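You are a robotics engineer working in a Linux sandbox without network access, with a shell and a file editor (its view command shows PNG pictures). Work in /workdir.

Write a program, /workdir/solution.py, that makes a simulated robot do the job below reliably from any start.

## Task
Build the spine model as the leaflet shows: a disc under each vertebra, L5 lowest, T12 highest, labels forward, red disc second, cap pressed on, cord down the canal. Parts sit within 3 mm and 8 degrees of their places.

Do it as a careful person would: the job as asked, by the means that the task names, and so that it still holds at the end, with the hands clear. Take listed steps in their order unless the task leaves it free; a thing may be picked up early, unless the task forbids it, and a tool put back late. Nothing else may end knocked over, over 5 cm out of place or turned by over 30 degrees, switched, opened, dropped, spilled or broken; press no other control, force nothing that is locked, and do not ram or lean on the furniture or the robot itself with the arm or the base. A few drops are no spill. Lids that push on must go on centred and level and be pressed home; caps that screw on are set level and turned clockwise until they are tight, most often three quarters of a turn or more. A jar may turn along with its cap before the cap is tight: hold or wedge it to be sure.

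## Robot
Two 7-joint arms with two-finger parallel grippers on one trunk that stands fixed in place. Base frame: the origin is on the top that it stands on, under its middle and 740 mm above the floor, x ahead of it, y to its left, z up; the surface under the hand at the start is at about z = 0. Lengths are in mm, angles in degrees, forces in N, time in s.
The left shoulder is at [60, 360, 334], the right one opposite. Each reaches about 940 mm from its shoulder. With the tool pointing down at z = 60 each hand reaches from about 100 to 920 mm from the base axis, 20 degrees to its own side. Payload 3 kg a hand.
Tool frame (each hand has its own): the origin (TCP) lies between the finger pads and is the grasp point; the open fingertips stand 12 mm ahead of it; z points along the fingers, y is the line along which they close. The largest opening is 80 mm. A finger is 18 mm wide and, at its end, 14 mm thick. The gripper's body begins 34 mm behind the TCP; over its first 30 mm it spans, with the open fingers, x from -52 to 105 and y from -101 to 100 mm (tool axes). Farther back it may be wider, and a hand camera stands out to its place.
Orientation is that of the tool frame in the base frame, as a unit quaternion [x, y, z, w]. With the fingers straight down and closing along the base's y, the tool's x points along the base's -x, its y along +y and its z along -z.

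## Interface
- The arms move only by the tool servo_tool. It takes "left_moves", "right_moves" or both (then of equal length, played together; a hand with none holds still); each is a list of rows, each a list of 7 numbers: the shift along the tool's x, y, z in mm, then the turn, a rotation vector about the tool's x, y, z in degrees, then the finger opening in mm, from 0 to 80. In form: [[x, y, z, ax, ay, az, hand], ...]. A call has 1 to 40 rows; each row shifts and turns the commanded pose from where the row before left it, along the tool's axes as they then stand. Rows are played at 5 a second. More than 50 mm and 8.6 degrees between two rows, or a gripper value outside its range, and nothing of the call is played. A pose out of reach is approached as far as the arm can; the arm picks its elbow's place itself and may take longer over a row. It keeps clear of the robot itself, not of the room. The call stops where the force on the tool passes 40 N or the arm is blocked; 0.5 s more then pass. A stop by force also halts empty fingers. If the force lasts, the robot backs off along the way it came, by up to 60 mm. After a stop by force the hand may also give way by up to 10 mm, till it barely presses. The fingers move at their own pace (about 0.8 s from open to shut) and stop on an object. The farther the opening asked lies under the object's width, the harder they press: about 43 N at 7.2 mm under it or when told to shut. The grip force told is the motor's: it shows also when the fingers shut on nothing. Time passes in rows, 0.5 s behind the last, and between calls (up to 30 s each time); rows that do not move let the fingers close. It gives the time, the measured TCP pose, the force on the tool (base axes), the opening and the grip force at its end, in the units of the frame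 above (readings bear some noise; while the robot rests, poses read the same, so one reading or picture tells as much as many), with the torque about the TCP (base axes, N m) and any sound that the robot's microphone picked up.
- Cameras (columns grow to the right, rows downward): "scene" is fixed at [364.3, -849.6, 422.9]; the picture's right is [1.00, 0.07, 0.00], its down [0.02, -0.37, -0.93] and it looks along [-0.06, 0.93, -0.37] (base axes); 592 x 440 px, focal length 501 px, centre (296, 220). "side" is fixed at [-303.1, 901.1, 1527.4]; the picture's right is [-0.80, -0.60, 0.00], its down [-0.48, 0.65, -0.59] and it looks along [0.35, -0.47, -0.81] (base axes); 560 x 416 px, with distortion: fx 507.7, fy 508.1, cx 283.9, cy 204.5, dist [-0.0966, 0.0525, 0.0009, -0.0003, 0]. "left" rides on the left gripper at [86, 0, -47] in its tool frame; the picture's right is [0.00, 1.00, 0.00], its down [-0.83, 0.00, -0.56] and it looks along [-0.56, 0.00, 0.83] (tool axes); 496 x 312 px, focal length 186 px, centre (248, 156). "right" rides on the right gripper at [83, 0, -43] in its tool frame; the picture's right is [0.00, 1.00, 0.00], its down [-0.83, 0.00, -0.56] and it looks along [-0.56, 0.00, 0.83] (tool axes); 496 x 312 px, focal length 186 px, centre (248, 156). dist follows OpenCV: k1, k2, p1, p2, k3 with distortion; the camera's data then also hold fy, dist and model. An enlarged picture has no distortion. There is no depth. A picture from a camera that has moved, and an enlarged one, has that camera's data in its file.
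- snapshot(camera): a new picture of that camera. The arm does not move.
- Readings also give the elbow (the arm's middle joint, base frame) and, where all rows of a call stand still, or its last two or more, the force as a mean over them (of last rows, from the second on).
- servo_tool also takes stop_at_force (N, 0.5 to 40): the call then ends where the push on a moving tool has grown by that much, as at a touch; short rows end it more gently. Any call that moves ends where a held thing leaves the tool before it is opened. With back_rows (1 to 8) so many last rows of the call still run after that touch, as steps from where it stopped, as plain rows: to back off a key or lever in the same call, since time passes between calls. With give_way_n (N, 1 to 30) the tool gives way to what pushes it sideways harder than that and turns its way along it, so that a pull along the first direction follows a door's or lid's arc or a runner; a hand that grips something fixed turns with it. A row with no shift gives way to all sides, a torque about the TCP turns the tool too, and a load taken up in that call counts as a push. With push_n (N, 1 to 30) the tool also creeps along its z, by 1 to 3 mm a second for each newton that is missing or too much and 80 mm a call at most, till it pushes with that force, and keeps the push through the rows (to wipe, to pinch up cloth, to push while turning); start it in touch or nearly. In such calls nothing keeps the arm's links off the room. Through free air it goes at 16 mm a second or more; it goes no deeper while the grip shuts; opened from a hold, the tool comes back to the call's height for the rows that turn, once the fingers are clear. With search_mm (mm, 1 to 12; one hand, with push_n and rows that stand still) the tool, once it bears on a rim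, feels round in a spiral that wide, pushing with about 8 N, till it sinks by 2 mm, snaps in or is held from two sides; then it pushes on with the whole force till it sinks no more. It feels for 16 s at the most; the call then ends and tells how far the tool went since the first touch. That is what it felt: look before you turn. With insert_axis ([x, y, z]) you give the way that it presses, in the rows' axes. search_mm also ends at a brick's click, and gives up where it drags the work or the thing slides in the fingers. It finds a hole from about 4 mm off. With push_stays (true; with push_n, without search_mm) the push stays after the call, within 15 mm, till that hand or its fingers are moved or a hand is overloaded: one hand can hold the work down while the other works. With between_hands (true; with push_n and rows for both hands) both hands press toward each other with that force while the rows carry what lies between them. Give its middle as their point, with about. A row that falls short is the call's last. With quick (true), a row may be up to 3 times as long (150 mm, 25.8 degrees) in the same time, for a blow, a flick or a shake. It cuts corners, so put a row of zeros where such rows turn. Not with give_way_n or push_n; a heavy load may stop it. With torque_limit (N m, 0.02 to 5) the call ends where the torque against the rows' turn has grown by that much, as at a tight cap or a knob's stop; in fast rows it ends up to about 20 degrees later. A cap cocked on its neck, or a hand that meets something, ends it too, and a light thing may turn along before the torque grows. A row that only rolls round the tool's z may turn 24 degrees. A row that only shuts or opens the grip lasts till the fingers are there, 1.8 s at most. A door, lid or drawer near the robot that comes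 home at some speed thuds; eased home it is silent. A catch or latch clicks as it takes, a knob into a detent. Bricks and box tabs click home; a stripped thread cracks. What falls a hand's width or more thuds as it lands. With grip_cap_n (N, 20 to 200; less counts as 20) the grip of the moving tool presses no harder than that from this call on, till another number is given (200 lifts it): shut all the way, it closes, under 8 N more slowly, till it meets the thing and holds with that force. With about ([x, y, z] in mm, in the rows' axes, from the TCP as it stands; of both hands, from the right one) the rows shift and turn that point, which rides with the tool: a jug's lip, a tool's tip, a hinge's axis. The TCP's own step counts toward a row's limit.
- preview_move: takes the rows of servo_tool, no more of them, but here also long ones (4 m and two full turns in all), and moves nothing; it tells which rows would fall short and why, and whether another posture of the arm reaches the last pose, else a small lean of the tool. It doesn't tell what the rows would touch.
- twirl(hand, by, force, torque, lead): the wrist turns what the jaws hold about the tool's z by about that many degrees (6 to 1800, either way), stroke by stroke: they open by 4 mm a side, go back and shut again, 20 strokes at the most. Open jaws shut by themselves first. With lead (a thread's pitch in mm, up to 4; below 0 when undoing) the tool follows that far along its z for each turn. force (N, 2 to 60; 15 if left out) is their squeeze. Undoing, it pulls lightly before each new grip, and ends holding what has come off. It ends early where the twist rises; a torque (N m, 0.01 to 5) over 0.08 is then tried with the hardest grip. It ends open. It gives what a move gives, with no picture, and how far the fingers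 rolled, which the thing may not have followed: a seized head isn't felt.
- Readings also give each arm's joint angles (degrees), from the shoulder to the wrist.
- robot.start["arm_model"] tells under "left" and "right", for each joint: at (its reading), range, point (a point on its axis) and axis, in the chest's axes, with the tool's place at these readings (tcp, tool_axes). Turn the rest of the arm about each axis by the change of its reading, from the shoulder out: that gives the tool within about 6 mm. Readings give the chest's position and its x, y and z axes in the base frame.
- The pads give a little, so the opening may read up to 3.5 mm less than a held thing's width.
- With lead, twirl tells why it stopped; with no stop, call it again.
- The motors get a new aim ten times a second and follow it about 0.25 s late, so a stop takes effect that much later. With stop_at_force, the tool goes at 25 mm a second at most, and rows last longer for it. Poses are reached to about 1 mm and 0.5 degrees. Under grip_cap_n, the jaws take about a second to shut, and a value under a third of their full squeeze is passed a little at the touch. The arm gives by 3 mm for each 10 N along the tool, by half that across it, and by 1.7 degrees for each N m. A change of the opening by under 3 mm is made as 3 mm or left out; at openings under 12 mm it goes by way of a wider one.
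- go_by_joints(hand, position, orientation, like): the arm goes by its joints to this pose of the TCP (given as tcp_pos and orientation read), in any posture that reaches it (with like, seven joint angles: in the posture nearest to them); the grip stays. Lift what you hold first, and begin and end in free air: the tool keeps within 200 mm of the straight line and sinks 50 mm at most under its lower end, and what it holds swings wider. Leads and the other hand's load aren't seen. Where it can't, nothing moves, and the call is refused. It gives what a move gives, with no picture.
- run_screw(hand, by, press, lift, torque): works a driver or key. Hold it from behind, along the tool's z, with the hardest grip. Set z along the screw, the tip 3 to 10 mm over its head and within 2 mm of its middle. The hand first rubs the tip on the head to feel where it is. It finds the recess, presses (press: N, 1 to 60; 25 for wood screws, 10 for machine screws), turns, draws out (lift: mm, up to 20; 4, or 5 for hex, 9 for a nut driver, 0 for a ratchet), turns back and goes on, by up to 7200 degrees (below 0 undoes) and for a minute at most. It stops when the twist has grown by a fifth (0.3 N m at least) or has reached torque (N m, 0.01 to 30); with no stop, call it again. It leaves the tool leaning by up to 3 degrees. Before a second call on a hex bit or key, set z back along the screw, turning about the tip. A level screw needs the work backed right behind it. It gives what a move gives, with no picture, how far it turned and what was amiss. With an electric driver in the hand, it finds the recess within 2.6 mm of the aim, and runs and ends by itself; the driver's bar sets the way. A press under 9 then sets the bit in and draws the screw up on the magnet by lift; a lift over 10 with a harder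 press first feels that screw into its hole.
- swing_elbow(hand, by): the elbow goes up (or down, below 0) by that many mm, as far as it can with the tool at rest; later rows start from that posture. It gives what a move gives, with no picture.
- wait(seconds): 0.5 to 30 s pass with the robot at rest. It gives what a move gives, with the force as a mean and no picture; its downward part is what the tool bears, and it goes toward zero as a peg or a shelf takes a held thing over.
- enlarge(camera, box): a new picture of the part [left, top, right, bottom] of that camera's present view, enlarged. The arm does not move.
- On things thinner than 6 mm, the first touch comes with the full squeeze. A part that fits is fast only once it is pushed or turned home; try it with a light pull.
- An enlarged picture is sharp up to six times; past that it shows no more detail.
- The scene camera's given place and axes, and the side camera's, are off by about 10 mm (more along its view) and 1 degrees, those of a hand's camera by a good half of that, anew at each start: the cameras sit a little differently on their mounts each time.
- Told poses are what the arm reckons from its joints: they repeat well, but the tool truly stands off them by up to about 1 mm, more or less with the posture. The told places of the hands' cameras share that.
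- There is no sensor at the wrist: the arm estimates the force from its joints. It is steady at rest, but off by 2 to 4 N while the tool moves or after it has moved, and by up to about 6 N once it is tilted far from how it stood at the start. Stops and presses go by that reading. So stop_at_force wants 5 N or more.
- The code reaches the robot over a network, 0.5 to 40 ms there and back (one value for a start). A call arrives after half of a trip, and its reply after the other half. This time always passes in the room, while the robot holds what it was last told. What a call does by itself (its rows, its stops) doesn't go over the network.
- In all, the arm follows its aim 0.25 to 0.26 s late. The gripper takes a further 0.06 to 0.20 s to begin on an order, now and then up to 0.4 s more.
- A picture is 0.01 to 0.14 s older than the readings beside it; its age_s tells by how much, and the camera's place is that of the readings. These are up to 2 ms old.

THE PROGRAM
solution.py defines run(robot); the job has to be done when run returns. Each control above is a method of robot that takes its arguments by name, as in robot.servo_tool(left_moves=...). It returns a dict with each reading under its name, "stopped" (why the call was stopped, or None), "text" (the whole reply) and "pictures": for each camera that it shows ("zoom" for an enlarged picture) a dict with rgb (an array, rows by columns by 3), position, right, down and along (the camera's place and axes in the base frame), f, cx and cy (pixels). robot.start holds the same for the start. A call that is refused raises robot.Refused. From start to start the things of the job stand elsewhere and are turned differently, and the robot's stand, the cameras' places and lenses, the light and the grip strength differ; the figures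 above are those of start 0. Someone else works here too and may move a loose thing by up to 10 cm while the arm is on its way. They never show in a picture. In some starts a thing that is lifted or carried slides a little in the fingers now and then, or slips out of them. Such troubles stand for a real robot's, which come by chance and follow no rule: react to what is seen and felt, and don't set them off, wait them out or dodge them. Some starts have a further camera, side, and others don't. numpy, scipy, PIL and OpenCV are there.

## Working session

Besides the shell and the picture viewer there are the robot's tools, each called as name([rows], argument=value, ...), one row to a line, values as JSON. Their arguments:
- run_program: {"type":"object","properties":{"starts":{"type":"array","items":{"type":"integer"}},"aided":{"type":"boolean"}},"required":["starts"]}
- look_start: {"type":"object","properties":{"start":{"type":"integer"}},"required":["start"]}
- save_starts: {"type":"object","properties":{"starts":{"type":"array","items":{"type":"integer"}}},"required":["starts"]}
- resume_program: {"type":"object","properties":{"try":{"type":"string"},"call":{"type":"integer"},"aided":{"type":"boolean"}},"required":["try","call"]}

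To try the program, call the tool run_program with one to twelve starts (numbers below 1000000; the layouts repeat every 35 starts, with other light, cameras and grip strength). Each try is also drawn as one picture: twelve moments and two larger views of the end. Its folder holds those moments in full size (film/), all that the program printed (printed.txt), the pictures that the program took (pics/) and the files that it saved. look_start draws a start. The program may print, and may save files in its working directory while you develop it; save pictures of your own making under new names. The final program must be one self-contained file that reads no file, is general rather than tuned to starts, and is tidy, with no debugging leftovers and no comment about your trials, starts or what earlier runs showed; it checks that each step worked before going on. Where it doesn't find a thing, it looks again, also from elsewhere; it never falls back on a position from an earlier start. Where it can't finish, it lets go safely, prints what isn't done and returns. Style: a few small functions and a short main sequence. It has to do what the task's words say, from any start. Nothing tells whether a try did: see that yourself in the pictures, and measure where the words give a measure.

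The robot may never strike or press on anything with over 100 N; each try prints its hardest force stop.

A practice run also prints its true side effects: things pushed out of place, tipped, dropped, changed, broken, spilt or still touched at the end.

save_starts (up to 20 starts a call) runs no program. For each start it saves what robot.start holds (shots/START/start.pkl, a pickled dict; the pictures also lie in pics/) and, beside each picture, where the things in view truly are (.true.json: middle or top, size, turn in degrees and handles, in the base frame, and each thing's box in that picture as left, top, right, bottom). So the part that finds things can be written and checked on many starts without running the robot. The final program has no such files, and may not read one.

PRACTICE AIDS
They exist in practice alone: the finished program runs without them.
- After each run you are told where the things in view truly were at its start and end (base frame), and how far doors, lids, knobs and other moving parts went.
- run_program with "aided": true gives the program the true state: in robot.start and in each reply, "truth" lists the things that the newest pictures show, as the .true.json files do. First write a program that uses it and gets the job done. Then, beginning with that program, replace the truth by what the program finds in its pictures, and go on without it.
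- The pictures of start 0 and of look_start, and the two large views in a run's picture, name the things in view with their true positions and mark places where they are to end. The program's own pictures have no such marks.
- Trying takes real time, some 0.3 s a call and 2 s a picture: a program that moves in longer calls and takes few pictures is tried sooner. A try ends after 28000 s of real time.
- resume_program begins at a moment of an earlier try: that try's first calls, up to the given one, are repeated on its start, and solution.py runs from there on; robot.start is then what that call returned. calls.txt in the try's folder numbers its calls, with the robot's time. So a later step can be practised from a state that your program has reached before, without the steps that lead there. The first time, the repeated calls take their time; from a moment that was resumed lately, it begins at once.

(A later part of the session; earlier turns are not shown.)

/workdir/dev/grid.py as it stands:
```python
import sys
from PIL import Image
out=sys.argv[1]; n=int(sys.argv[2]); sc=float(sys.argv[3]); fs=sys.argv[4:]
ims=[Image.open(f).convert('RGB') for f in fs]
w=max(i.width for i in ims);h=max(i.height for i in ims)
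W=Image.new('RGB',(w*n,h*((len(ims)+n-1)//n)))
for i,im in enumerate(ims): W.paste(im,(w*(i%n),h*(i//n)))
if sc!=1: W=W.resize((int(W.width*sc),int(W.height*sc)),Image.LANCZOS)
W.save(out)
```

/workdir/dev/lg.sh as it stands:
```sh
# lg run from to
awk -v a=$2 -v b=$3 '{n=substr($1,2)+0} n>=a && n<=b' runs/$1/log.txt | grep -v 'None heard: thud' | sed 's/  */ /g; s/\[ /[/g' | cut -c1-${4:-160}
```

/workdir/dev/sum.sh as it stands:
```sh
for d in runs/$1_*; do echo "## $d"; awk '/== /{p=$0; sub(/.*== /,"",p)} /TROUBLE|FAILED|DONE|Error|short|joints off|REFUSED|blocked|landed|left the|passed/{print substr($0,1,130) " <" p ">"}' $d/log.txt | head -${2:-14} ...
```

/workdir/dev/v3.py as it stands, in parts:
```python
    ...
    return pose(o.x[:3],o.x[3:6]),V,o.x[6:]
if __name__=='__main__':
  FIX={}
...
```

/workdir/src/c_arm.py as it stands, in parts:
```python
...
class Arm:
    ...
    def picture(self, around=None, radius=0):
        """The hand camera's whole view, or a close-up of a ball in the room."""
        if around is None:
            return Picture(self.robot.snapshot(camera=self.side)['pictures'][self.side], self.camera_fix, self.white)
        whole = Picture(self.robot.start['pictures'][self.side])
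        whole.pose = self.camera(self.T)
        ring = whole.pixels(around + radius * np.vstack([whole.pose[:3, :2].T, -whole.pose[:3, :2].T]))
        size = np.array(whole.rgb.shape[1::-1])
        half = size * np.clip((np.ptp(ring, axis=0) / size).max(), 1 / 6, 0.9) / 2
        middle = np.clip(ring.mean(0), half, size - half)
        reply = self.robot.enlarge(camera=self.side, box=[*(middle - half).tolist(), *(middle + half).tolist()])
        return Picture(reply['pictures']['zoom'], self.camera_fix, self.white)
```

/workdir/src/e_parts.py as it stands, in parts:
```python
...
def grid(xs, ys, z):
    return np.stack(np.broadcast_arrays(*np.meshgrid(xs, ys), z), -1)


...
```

run_program(starts=[1,3,5,13,31,32], aided=true)

```text
start 1: the program ran to its end; ended at 952 s after 829 calls; force stops 0; side effects: none; picture: runs/019_start1/film.png
truly, at the start (base frame, mm): sacrum stand middle [177.0, 65.0, 161.0], turned 68.0 degrees; spinal disc middle [240.0, -257.0, 9.0], turned -87.0 degrees; purple-tipped vertebra middle [355.0, 340.0, 20.0], turned -84.0 degrees; bulging disc middle [315.0, -199.0, 9.0], turned -102.0 degrees; blue-tipped vertebra middle [235.0, 452.0, 20.0], turned 70.0 degrees; spinal disc middle [255.0, -126.0, 9.0], turned -92.0 degrees; green-tipped vertebra middle [358.0, 238.0, 20.0], turned -89.0 degrees; spinal disc middle [308.0, -265.0, 9.0], turned -87.0 degrees; yellow-tipped vertebra middle [248.0, 337.0, 20.0], turned -84.0 degrees; spinal disc middle [248.0, -192.0, 9.0], turned -102.0 degrees; orange-tipped vertebra middle [354.0, 436.0, 20.0], turned -93.0 degrees; spinal disc middle [322.0, -133.0, 9.0], turned -92.0 degrees; red-tipped vertebra middle [236.0, 235.0, 20.0], turned 102.0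 degrees; spinal cord rod middle [392.0, -230.0, 18.0], turned 174.0 degrees; end cap middle [205.0, -325.0, 16.0], turned -137.0 degrees; health booklet middle [684.0, 274.0, 388.0], turned -90.0 degrees
truly, at the end (base frame, mm): sacrum stand middle [177.0, 65.0, 161.0], turned 68.0 degrees; spinal disc middle [186.0, 61.0, 173.0], turned -113.0 degrees; purple-tipped vertebra middle [162.0, 71.0, 125.0], turned 68.0 degrees; bulging disc middle [186.0, 61.0, 139.0], turned -111.0 degrees; blue-tipped vertebra middle [162.0, 71.0, 159.0], turned 68.0 degrees; spinal disc middle [186.0, 61.0, 240.0], turned -112.0 degrees; green-tipped vertebra middle [162.0, 72.0, 193.0], turned 65.0 degrees; spinal disc middle [186.0, 61.0, 105.0], turned -113.0 degrees; yellow-tipped vertebra middle [162.0, 70.0, 227.0], turned 69.0 degrees; spinal disc middle [186.0, 61.0, 207.0], turned -111.0 degrees; orange-tipped vertebra middle [162.0, 72.0, 261.0], turned 67.0 degrees; spinal disc middle [186.0, 61.0, 274.0], turned -112.0 degrees; red-tipped vertebra middle [161.0, 71.0, 295.0], turned 68.0 degrees; spinal cord rod middle [392.0, -230.0, 18.0], turned 174.0 degrees; end cap middle [186.0, 61.0, 317.0], turned -159.0 degrees; health booklet middle [684.0, 274.0, 388.0], turned -90.0 degrees
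Stopped: the cord could not be mounted. Not mounted: the cord

start 3: the program ran to its end; ended at 863 s after 775 calls; force stops 0; side effects: none; picture: runs/019_start3/film.png
truly, at the start (base frame, mm): sacrum stand middle [237.0, 35.0, 161.0], turned -115.0 degrees; spinal disc middle [236.0, -265.0, 9.0], turned -84.0 degrees; purple-tipped vertebra middle [357.0, 373.0, 20.0], turned -84.0 degrees; bulging disc middle [307.0, -203.0, 9.0], turned -99.0 degrees; blue-tipped vertebra middle [247.0, 467.0, 20.0], turned -93.0 degrees; spinal disc middle [243.0, -134.0, 9.0], turned -89.0 degrees; green-tipped vertebra middle [359.0, 270.0, 20.0], turned -89.0 degrees; spinal disc middle [304.0, -269.0, 9.0], turned -84.0 degrees; yellow-tipped vertebra middle [250.0, 371.0, 20.0], turned -84.0 degrees; spinal disc middle [239.0, -200.0, 9.0], turned -99.0 degrees; orange-tipped vertebra middle [356.0, 469.0, 20.0], turned -93.0 degrees; spinal disc middle [311.0, -137.0, 9.0], turned -89.0 degrees; red-tipped vertebra middle [252.0, 268.0, 20.0], turned -89.0 degrees; spinal cord rod middle [386.0, -230.0, 18.0], turned 177.0 degrees; end cap middle [213.0, -333.0, 16.0], turned 23.0 degrees; health booklet middle [684.0, 274.0, 388.0], turned -90.0 degrees
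truly, at the end (base frame, mm): sacrum stand middle [237.0, 35.0, 161.0], turned -115.0 degrees; spinal disc middle [229.0, 39.0, 173.0], turned -116.0 degrees; purple-tipped vertebra middle [252.0, 29.0, 125.0], turned -115.0 degrees; bulging disc middle [228.0, 39.0, 139.0], turned -116.0 degrees; blue-tipped vertebra middle [252.0, 28.0, 159.0], turned -115.0 degrees; spinal disc middle [229.0, 39.0, 240.0], turned -115.0 degrees; green-tipped vertebra middle [252.0, 28.0, 193.0], turned -115.0 degrees; spinal disc middle [229.0, 39.0, 105.0], turned -115.0 degrees; yellow-tipped vertebra middle [252.0, 28.0, 227.0], turned -115.0 degrees; spinal disc middle [229.0, 39.0, 207.0], turned -115.0 degrees; orange-tipped vertebra middle [253.0, 28.0, 261.0], turned -115.0 degrees; spinal disc middle [228.0, 39.0, 274.0], turned -114.0 degrees; red-tipped vertebra middle [253.0, 27.0, 295.0], turned -116.0 degrees; spinal cord rod middle [386.0, -230.0, 18.0], turned 177.0 degrees; end cap middle [228.0, 39.0, 317.0], turned 44.0 degrees; health booklet middle [684.0, 274.0, 388.0], turned -90.0 degrees
Stopped: the cord could not be mounted. Not mounted: the cord

start 5: the program ran to its end; ended at 998 s after 882 calls; force stops 0; side effects: none; picture: runs/019_start5/film.png
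truly, at the start (base frame, mm): sacrum stand middle [202.0, 75.0, 161.0], turned 29.0 degrees; spinal disc middle [239.0, -298.0, 9.0], turned -86.0 degrees; purple-tipped vertebra middle [363.0, 352.0, 20.0], turned -85.0 degrees; bulging disc middle [303.0, -195.0, 9.0], turned -95.0 degrees; blue-tipped vertebra middle [254.0, 512.0, 21.0], turned -4.0 degrees; spinal disc middle [234.0, -130.0, 9.0], turned -85.0 degrees; green-tipped vertebra middle [363.0, 250.0, 20.0], turned -90.0 degrees; spinal disc middle [304.0, -261.0, 9.0], turned -80.0 degrees; yellow-tipped vertebra middle [255.0, 352.0, 20.0], turned -85.0 degrees; spinal disc middle [235.0, -195.0, 9.0], turned -95.0 degrees; orange-tipped vertebra middle [364.0, 448.0, 20.0], turned -94.0 degrees; spinal disc middle [302.0, -129.0, 9.0], turned -85.0 degrees; red-tipped vertebra middle [256.0, 250.0, 20.0], turned -90.0 degrees; spinal cord rod middle [384.0, -215.0, 18.0], turned -179.0 degrees; end cap middle [269.0, -393.0, 12.0], turned 161.0 degrees; health booklet middle [684.0, 274.0, 388.0], turned -90.0 degrees
truly, at the end (base frame, mm): sacrum stand middle [203.0, 75.0, 161.0], turned 29.0 degrees; spinal disc middle [207.0, 66.0, 173.0], turned -151.0 degrees; purple-tipped vertebra middle [195.0, 89.0, 125.0], turned 28.0 degrees; bulging disc middle [207.0, 66.0, 139.0], turned -151.0 degrees; blue-tipped vertebra middle [195.0, 89.0, 159.0], turned 28.0 degrees; spinal disc middle [207.0, 66.0, 240.0], turned -153.0 degrees; green-tipped vertebra middle [196.0, 90.0, 193.0], turned 25.0 degrees; spinal disc middle [208.0, 66.0, 105.0], turned -152.0 degrees; yellow-tipped vertebra middle [194.0, 89.0, 227.0], turned 31.0 degrees; spinal disc middle [207.0, 66.0, 207.0], turned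 -151.0 degrees; orange-tipped vertebra middle [194.0, 89.0, 261.0], turned 30.0 degrees; spinal disc middle [208.0, 66.0, 274.0], turned -151.0 degrees; red-tipped vertebra middle [195.0, 90.0, 295.0], turned 29.0 degrees; spinal cord rod middle [384.0, -215.0, 18.0], turned -179.0 degrees; end cap middle [207.0, 66.0, 317.0], turned 147.0 degrees; health booklet middle [684.0, 274.0, 388.0], turned -90.0 degrees
Stopped: the cord could not be mounted. Not mounted: the cord

start 13: the program ran to its end; ended at 429 s after 335 calls; force stops 0; side effects: none; picture: runs/019_start13/film.png
truly, at the start (base frame, mm): sacrum stand middle [189.0, -34.0, 161.0], turned 162.0 degrees; spinal disc middle [250.0, -367.0, 9.0], turned -81.0 degrees; purple-tipped vertebra middle [363.0, 252.0, 20.0], turned -85.0 degrees; bulging disc middle [318.0, -301.0, 9.0], turned -96.0 degrees; blue-tipped vertebra middle [235.0, 363.0, 20.0], turned 12.0 degrees; spinal disc middle [250.0, -235.0, 9.0], turned -86.0 degrees; green-tipped vertebra middle [363.0, 150.0, 20.0], turned -90.0 degrees; spinal disc middle [318.0, -367.0, 9.0], turned -81.0 degrees; yellow-tipped vertebra middle [224.0, 245.0, 20.0], turned -179.0 degrees; spinal disc middle [250.0, -301.0, 9.0], turned -96.0 degrees; orange-tipped vertebra middle [364.0, 348.0, 20.0], turned -94.0 degrees; spinal disc middle [318.0, -235.0, 9.0], turned -86.0 degrees; red-tipped vertebra middle [256.0, 150.0, 20.0], turned -90.0 degrees; spinal cord rod middle [398.0, -323.0, 18.0], turned -180.0 degrees; end cap middle [267.0, -486.0, 12.0], turned 108.0 degrees; health booklet middle [684.0, -1.0, 388.0], turned -90.0 degrees
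truly, at the end (base frame, mm): sacrum stand middle [189.0, -34.0, 161.0], turned 161.0 degrees; spinal disc middle [250.0, -367.0, 9.0], turned -81.0 degrees; purple-tipped vertebra middle [184.0, -48.0, 126.0], turned 162.0 degrees; bulging disc middle [193.0, -24.0, 139.0], turned -17.0 degrees; blue-tipped vertebra middle [235.0, 363.0, 20.0], turned 12.0 degrees; spinal disc middle [250.0, -235.0, 9.0], turned -86.0 degrees; green-tipped vertebra middle [363.0, 150.0, 20.0], turned -90.0 degrees; spinal disc middle [192.0, -24.0, 105.0], turned -20.0 degrees; yellow-tipped vertebra middle [223.0, 243.0, 20.0], turned -179.0 degrees; spinal disc middle [250.0, -301.0, 9.0], turned -96.0 degrees; orange-tipped vertebra middle [364.0, 348.0, 20.0], turned -94.0 degrees; spinal disc middle [318.0, -235.0, 9.0], turned -86.0 degrees; red-tipped vertebra middle [256.0, 150.0, 20.0], turned -90.0 degrees; spinal cord rod middle [398.0, -323.0, 18.0], turned -180.0 degrees; end cap middle [267.0, -486.0, 12.0], turned 108.0 degrees; health booklet middle [684.0, 174.0, 388.0], turned -90.0 degrees
Stopped: L4 could not be mounted. Not mounted: L4, a blue disc, L3, a blue disc, L2, a blue disc, L1, a blue disc, T12, the cap, the cord

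start 31: the program ran to its end; ended at 198 s after 178 calls; force stops 0; side effects: none; picture: runs/019_start31/film.png
truly, at the start (base frame, mm): sacrum stand middle [165.0, -19.0, 161.0], turned 32.0 degrees; spinal disc middle [193.0, -318.0, 9.0], turned -83.0 degrees; purple-tipped vertebra middle [308.0, 278.0, 20.0], turned -86.0 degrees; bulging disc middle [264.0, -255.0, 9.0], turned -98.0 degrees; blue-tipped vertebra middle [203.0, 377.0, 20.0], turned -95.0 degrees; spinal disc middle [198.0, -186.0, 9.0], turned -88.0 degrees; green-tipped vertebra middle [307.0, 176.0, 20.0], turned -91.0 degrees; spinal disc middle [261.0, -321.0, 9.0], turned -83.0 degrees; yellow-tipped vertebra middle [201.0, 281.0, 20.0], turned -86.0 degrees; spinal disc middle [196.0, -252.0, 9.0], turned -98.0 degrees; orange-tipped vertebra middle [312.0, 374.0, 20.0], turned -95.0 degrees; spinal disc middle [266.0, -189.0, 9.0], turned -88.0 degrees; red-tipped vertebra middle [199.0, 175.0, 20.0], turned 86.0 degrees; spinal cord rod middle [343.0, -280.0, 18.0], turned 178.0 degrees; end cap middle [223.0, -377.0, 16.0], turned -92.0 degrees; health booklet middle [634.0, 49.0, 388.0], turned -90.0 degrees
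truly, at the end (base frame, mm): sacrum stand middle [165.0, -19.0, 161.0], turned 32.0 degrees; spinal disc middle [193.0, -318.0, 9.0], turned -83.0 degrees; purple-tipped vertebra middle [308.0, 278.0, 20.0], turned -86.0 degrees; bulging disc middle [294.0, -258.0, 9.0], turned -99.0 degrees; blue-tipped vertebra middle [203.0, 377.0, 20.0], turned -95.0 degrees; spinal disc middle [198.0, -186.0, 9.0], turned -88.0 degrees; green-tipped vertebra middle [307.0, 176.0, 20.0], turned -91.0 degrees; spinal disc middle [261.0, -321.0, 9.0], turned -83.0 degrees; yellow-tipped vertebra middle [201.0, 281.0, 20.0], turned -86.0 degrees; spinal disc middle [196.0, -252.0, 9.0], turned -98.0 degrees; orange-tipped vertebra middle [312.0, 374.0, 20.0], turned -95.0 degrees; spinal disc middle [266.0, -189.0, 9.0], turned -88.0 degrees; red-tipped vertebra middle [199.0, 175.0, 20.0], turned 86.0 degrees; spinal cord rod middle [343.0, -280.0, 18.0], turned 178.0 degrees; end cap middle [223.0, -377.0, 16.0], turned -92.0 degrees; health booklet middle [634.0, 224.0, 388.0], turned -90.0 degrees
Stopped: a blue disc could not be mounted. Not mounted: a blue disc, L5, the red disc, L4, a blue disc, L3, a blue disc, L2, a blue disc, L1, a blue disc, T12, the cap, the cord

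start 32: the program ran to its end; ended at 349 s after 606 calls; force stops 0; side effects: none; picture: runs/019_start32/film.png
truly, at the start (base frame, mm): sacrum stand middle [290.0, 53.0, 161.0], turned 111.0 degrees; spinal disc middle [186.0, -394.0, 5.0], turned -166.0 degrees; purple-tipped vertebra middle [355.0, 352.0, 20.0], turned -82.0 degrees; bulging disc middle [301.0, -206.0, 9.0], turned -96.0 degrees; blue-tipped vertebra middle [241.0, 441.0, 20.0], turned -91.0 degrees; spinal disc middle [233.0, -140.0, 9.0], turned -86.0 degrees; green-tipped vertebra middle [361.0, 250.0, 20.0], turned -87.0 degrees; spinal disc middle [301.0, -272.0, 9.0], turned -81.0 degrees; yellow-tipped vertebra middle [248.0, 346.0, 20.0], turned -82.0 degrees; spinal disc middle [233.0, -206.0, 9.0], turned -96.0 degrees; orange-tipped vertebra middle [358.0, 478.0, 20.0], turned -106.0 degrees; spinal disc middle [301.0, -140.0, 9.0], turned -86.0 degrees; red-tipped vertebra middle [228.0, 236.0, 20.0], turned 70.0 degrees; spinal cord rod middle [381.0, -228.0, 18.0], turned 180.0 degrees; end cap middle [224.0, -329.0, 16.0], turned 145.0 degrees; health booklet middle [684.0, -76.0, 388.0], turned -90.0 degrees
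truly, at the end (base frame, mm): sacrum stand middle [290.0, 53.0, 161.0], turned 111.0 degrees; spinal disc middle [186.0, -394.0, 5.0], turned -166.0 degrees; purple-tipped vertebra middle [276.0, 47.0, 135.0], turned 111.0 degrees; bulging disc middle [301.0, -206.0, 9.0], turned -96.0 degrees; blue-tipped vertebra middle [241.0, 441.0, 20.0], turned -91.0 degrees; spinal disc middle [233.0, -140.0, 9.0], turned -86.0 degrees; green-tipped vertebra middle [361.0, 250.0, 20.0], turned -87.0 degrees; spinal disc middle [300.0, 56.0, 105.0], turned -69.0 degrees; yellow-tipped vertebra middle [248.0, 346.0, 20.0], turned -82.0 degrees; spinal disc middle [300.0, 56.0, 115.0], turned -70.0 degrees; orange-tipped vertebra middle [358.0, 478.0, 20.0], turned -106.0 degrees; spinal disc middle [301.0, -140.0, 9.0], turned -86.0 degrees; red-tipped vertebra middle [228.0, 236.0, 20.0], turned 70.0 degrees; spinal cord rod middle [381.0, -228.0, 18.0], turned 180.0 degrees; end cap middle [224.0, -329.0, 16.0], turned 145.0 degrees; health booklet middle [684.0, 274.0, 388.0], turned -90.0 degrees
Stopped: L5 could not be mounted. Not mounted: L5, the red disc, L4, a blue disc, L3, a blue disc, L2, a blue disc, L1, a blue disc, T12, the cap, the cord
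```

```bash
cd /workdir; sh dev/sum.sh 019 9
```

```text
## runs/019_start1
[280 307s] TROUBLE L3 is no longer where it was <L3>
[309 342s] TROUBLE L3 is no longer where it was <L3>
[397 445s] landed [ 0.02 -0.59 -1.56] [ 2.1 -0.3  1.1] <a blue disc>
[735 838s] TROUBLE the cord is no longer where it was <the cord>
[752 858s] TROUBLE the cord is no longer where it was <the cord>
[769 878s] TROUBLE the cord is no longer where it was <the cord>
[786 898s] TROUBLE the cord is no longer where it was <the cord>
[803 918s] TROUBLE the cord is no longer where it was <the cord>
[820 938s] TROUBLE the cord is no longer where it was <the cord>
## runs/019_start13
[173 185s] landed [ 0.05  0.25 -2.96] [-0.3 -0.4  2.8] <the red disc>
[192 222s] TROUBLE the fingers did not get down to L4 <L4>
[216 259s] TROUBLE the fingers did not get down to L4 <L4>
[252 307s] TROUBLE the fingers did not get down to L4 <L4>
[275 337s] TROUBLE the fingers did not get down to L4 <L4>
[299 372s] TROUBLE the fingers did not get down to L4 <L4>
[322 410s] TROUBLE the fingers did not get down to L4 <L4>
[335 429s] FAILED L4 could not be mounted <L4>
## runs/019_start3
[457 506s] TROUBLE L1 is no longer where it was <L1>
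[536 596s] landed [-0.73 -0.8  -0.14] [ 1.4 -2.6  3. ] <a blue disc>
[624 697s] landed [ 0.25 -0.09 -0.51] [ 0.6 -0.1  1. ] <the cap>
[649 725s] TROUBLE the cord is no longer where it was <the cord>
[673 751s] TROUBLE the cord is no longer where it was <the cord>
[698 777s] TROUBLE the cord is no longer where it was <the cord>
[718 799s] TROUBLE the cord is no longer where it was <the cord>
[742 824s] TROUBLE the cord is no longer where it was <the cord>
[762 848s] TROUBLE the cord is no longer where it was <the cord>
## runs/019_start31
[71 64s] TROUBLE a blue disc is no longer where it was <a blue disc>
[93 92s] TROUBLE a blue disc is no longer where it was <a blue disc>
[114 117s] TROUBLE a blue disc is no longer where it was <a blue disc>
[131 139s] TROUBLE a blue disc is no longer where it was <a blue disc>
[148 160s] TROUBLE a blue disc is no longer where it was <a blue disc>
[169 184s] TROUBLE a blue disc is no longer where it was <a blue disc>
[178 198s] FAILED a blue disc could not be mounted <a blue disc>
## runs/019_start32
[289 245s] TROUBLE L5 is not to be seen <L5>
[366 266s] TROUBLE L5 is not to be seen <L5>
[443 289s] TROUBLE L5 is not to be seen <L5>
[520 312s] TROUBLE L5 is not to be seen <L5>
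[597 335s] TROUBLE L5 is not to be seen <L5>
[606 349s] FAILED L5 could not be mounted <L5>
## runs/019_start5
[752 857s] TROUBLE the cord is no longer where it was <the cord>
[778 886s] TROUBLE the cord is no longer where it was <the cord>
[797 906s] TROUBLE the cord is no longer where it was <the cord>
[824 935s] TROUBLE the cord is no longer where it was <the cord>
[850 962s] TROUBLE the cord is no longer where it was <the cord>
[870 983s] TROUBLE the cord is no longer where it was <the cord>
[882 998s] FAILED the cord could not be mounted <the cord>
```

```bash
cd /workdir && cat > dev/pp.py <<'EOF'
"""pp.py cols scale run:call ... : the last picture up to that call"""
import sys,glob,os
sys.path.insert(0,'dev')
def picfile(run,call):
    n=[int(l.split()[0]) for l in open(f'runs/{run}/calls.txt') if 'enlarge' in l or 'snapshot' in l]
    fs=sorted([f for f in glob.glob(f'runs/{run}/pics/*.png') if '/000_' not in f],key=lambda f:int(os.path.basename(f).split('_')[0]))
    assert len(n)==len(fs),(len(n),len(fs))
    return fs[max(k for k,c in enumerate(n) if c<=call)]
if __name__=='__main__':
    fs=[]
    for a in sys.argv[3:]:
        r,cs=a.split(':');r=r.replace('_','_start');fs+=[picfile(r,int(c)) for c in cs.split(',')]
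    os.system('rm -f pics/a.png; python3 dev/grid.py pics/a.png '+' '.join(sys.argv[1:3]+fs))
EOF
sh dev/lg.sh 019_start32 60 215 | grep -v -e lined -e entered; sh dev/lg.sh 019_start13 180 253 | grep -v -e way; sh dev/lg.sh 019_start31 60 71
python3 dev/pp.py 4 0.75 019_1:280,735 019_3:457 019_31:71,114 019_13:189,191,250
```

```text
[66 62s] calibrated left 10 [-3.28 -4.5 8.18 0.28 -0.24 0.1 ] [328.77 348.04 27.75] [-0.16 0.61 0.43] 0.14
[69 66s] == a blue disc
[74 68s] grasp a blue disc [299.36 -271.11 12.59] 99.69 (9.0, 18.0, 1.0) 3.0 y0 h-0 t34
[77 73s] grasp a blue disc [301.04 -270.73 14.06] 99.33 (13.5, 18.0, 1.0) -1.5 y0 h-0 t34
[79 74s] pick [301.05 -270.7 14.22] [0.21 0.66] 99.35 0.96 TRUE[-1.2 0.2 -0.2] yaw-0 tilt0
[81 79s] grip 31.7 33.0 [0.26 0.27 -0.54] margin [31.8]
[89 87s] rod [299.02 56.81] 111.45 [1.84 -1.68 323.92] 0.0 0.98
[91 88s] load [-0.48 -0.45 0.54] [1.15 0.11 -0.04] 0.74 31.7 TRUE[-0.5 0.1 -1.6] yaw1 tilt1
[96 97s] led [0.34 -0.32 0.2 ] [3.6 2.2 0.2] 31.7 margin [30.76]
[101 101s] seat [0.15 0.75 -11.06] 0.54 True
[104 103s] seat [-0.66 -0.22 -10.95] 0.4 True
[107 105s] seat [-0.06 1.33 -15.36] 0.48 True
[110 107s] seat [-0.34 0.81 8.7 ] 0.47 True
[112 112s] AGAIN
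[116 117s] stand [298.66 55.82] 111.32
[123 123s] grasp a blue disc [231.22 -204.82 13.35] 85.1 (5.9, 24.0, 1.0) 6.14 y0 h22 t34
[126 129s] grasp a blue disc [232.49 -205.02 14.1 ] 84.15 (12.0, 9.0, 1.0) 0.0 y-1 h-90 t34
[126 129s] way 7 23.9 26.1 91.21
[134 140s] swung right 23.62 24.16 106 [88. 14. -57. 158. 39. 52. 0.]
[136 141s] grasp a blue disc [232.6 -205.18 13.97] 84.45 (11.8, 9.0, 1.0) 0.21 y-1 h-90 t34
[138 143s] pick [232.63 -205.48 14.44] [1.06 -0.17] 83.86 0.91 TRUE[-0.5 -0.5 -0.4] yaw0 tilt0
[140 148s] grip 44.6 46.0 [-0.17 0.11 0.81] margin [37.8]
[148 155s] rod [298.74 56.27] 111.27 [-1.3 -0.21 322.82] 0.03 0.94
[150 156s] load [0.47 0.64 1.08] [0.95 -0.34 0.65] 0.85 44.6 TRUE[0.4 -0.6 -0.6] yaw-0 tilt0
[155 165s] led [-0.16 -0.52 0.46] [0.5 -1. 0. ] 44.6 margin [30.6]
[160 169s] seat [0.24 -0.31 10.65] 0.42 True
[163 171s] seat [0.07 -0.12 5.31] 0.49 True
[166 173s] seat [0.1 -0.02 6.85] 0.44 True
[169 175s] seat [0.42 -0.08 4.41] 0.47 True
[171 180s] == L5
[176 182s] grasp L5 [328.48 347.76 27.6 ] -82.37 (12.0, 0.0, 1.0) 0.0 y0 h90 t34
[179 186s] grasp L5 [328.94 347.93 27.58] -81.28 (13.5, 0.0, 1.0) -1.5 y0 h90 t34
[181 188s] pick [329.04 347.96 28.34] [-1.46 -0.36] -81.25 0.84 TRUE[-0.1 -0. 0.8] yaw-1 tilt0
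[183 193s] grip 50.8 51.0 [-0.24 0.04 -0.18] margin [44.05]
[190 201s] rod [299.11 55.98] 111.33 [-0.38 -0.11 323.56] 0.0 0.94
[192 202s] load [0.03 0.63 -0.34] [-0.38 0. -0.23] 0.54 50.8 TRUE[0.2 -1.6 0.8] yaw-0 tilt0
[199 212s] led [0.25 -0.1 -0.95] [-2.2 -2.2 -1.2] 50.8 margin [18.85]
[204 217s] seat [-0.05 0.05 10.53] 0.68 True
[207 219s] seat [0.28 -0.04 9.5 ] 0.68 True
[210 221s] seat [-0.11 0.35 11.37] 0.66 True
[213 223s] seat [0.03 0. 9.29] 0.71 True
[215 228s] AGAIN
[180 199s] seat [0.28 -0.95 -1.11] 0.64 True
[182 205s] == L4
[187 207s] grasp L4 [239.71 338.41 27.56] 11.62 (-2.6, 10.0, 0.0) 2.65 y0 h-90 t45
[187 207s] swung left 1.84 8.18 48 [12. -18. -15. 125. -5. 106. -1.]
[189 216s] grasp L4 [240.13 338.29 28.33] 11.85 (-0.3, 10.0, 0.0) 1.15 y0 h-90 t45
[191 218s] pick [240.11 338.31 28.21] [1.15 -0.53] 11.92 0.89 TRUE[0. -1.5 -0.2] yaw0 tilt0
[192 222s] ! servo_tool stopped in row 16 (left hand): the force on the tool changed by as much as was asked; the commanded pose now lies on the row's line, as 
[192 222s] TROUBLE the fingers did not get down to L4
[199 230s] swung left 77.3 77.8 127 [14. -18. -17. 125. -5. 106. -0.]
[200 231s] AGAIN
[204 237s] stand [192.05 -23.3 ] 160.95
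[211 242s] grasp L4 [239.55 338.43 27.66] 11.13 (-11.5, 10.0, 0.0) 11.65 y0 h-90 t45
[211 242s] swung left 1.47 8.16 57 [14. -18. -17. 125. -6. 106. -0.]
[211 242s] swung left 1.47 7.85 57 [14. -18. -17. 125. -6. 106. -0.]
[213 254s] grasp L4 [240.12 338.33 28.49] 11.53 (-9.5, 10.0, 0.0) 10.15 y0 h-90 t45
[215 256s] pick [240.09 338.34 28.5 ] [1.2 0.07] 11.93 0.88 TRUE[0.1 -1.5 -0.5] yaw0 tilt0
[216 259s] ! servo_tool stopped in row 16 (left hand): the force on the tool changed by as much as was asked; the commanded pose now lies on the row's line, as 
[216 259s] TROUBLE the fingers did not get down to L4
[222 267s] swung left 77.72 77.8 121 [14. -18. -16. 125. -6. 106. 0.]
[223 268s] AGAIN
[227 273s] stand [192.11 -23.9 ] 161.61
[234 279s] grasp L4 [238.73 338.39 27.87] 10.93 (-20.3, 10.0, 0.0) 20.65 y0 h-90 t45
[240 291s] swung left -81.83 7.07 44 [-12. -77. 69. 171. 37. 85. -77.]
[247 300s] swung left 1.08 1.08 44 [28. 2. 8. 170. -39. 52. -7.]
[249 301s] grasp L4 [240.21 338.26 28.44] 11.5 (-19.2, 10.0, 0.0) 19.15 y0 h-90 t45
[251 303s] pick [240.07 338.23 28.72] [0.01 -1.25] 11.72 0.83 TRUE[-0.1 -1.2 -0.2] yaw0 tilt0
[252 307s] ! servo_tool stopped in row 16 (left hand): the force on the tool changed by as much as was asked; the commanded pose now lies on the row's line, as 
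[252 307s] TROUBLE the fingers did not get down to L4
[60 54s] calibrated left 8 [-3.41 4.05 -0.18 -0.22 0.19 0.02] [282.52 276.16 28.19] [0.61 0.43 0.63] 0.24
[63 58s] == a blue disc
[68 60s] grasp a blue disc [279.39 -319.65 13.76] 95.31 (12.0, 9.0, 1.0) 0.0 y-1 h-90 t34
[71 64s] TROUBLE a blue disc is no longer where it was
```

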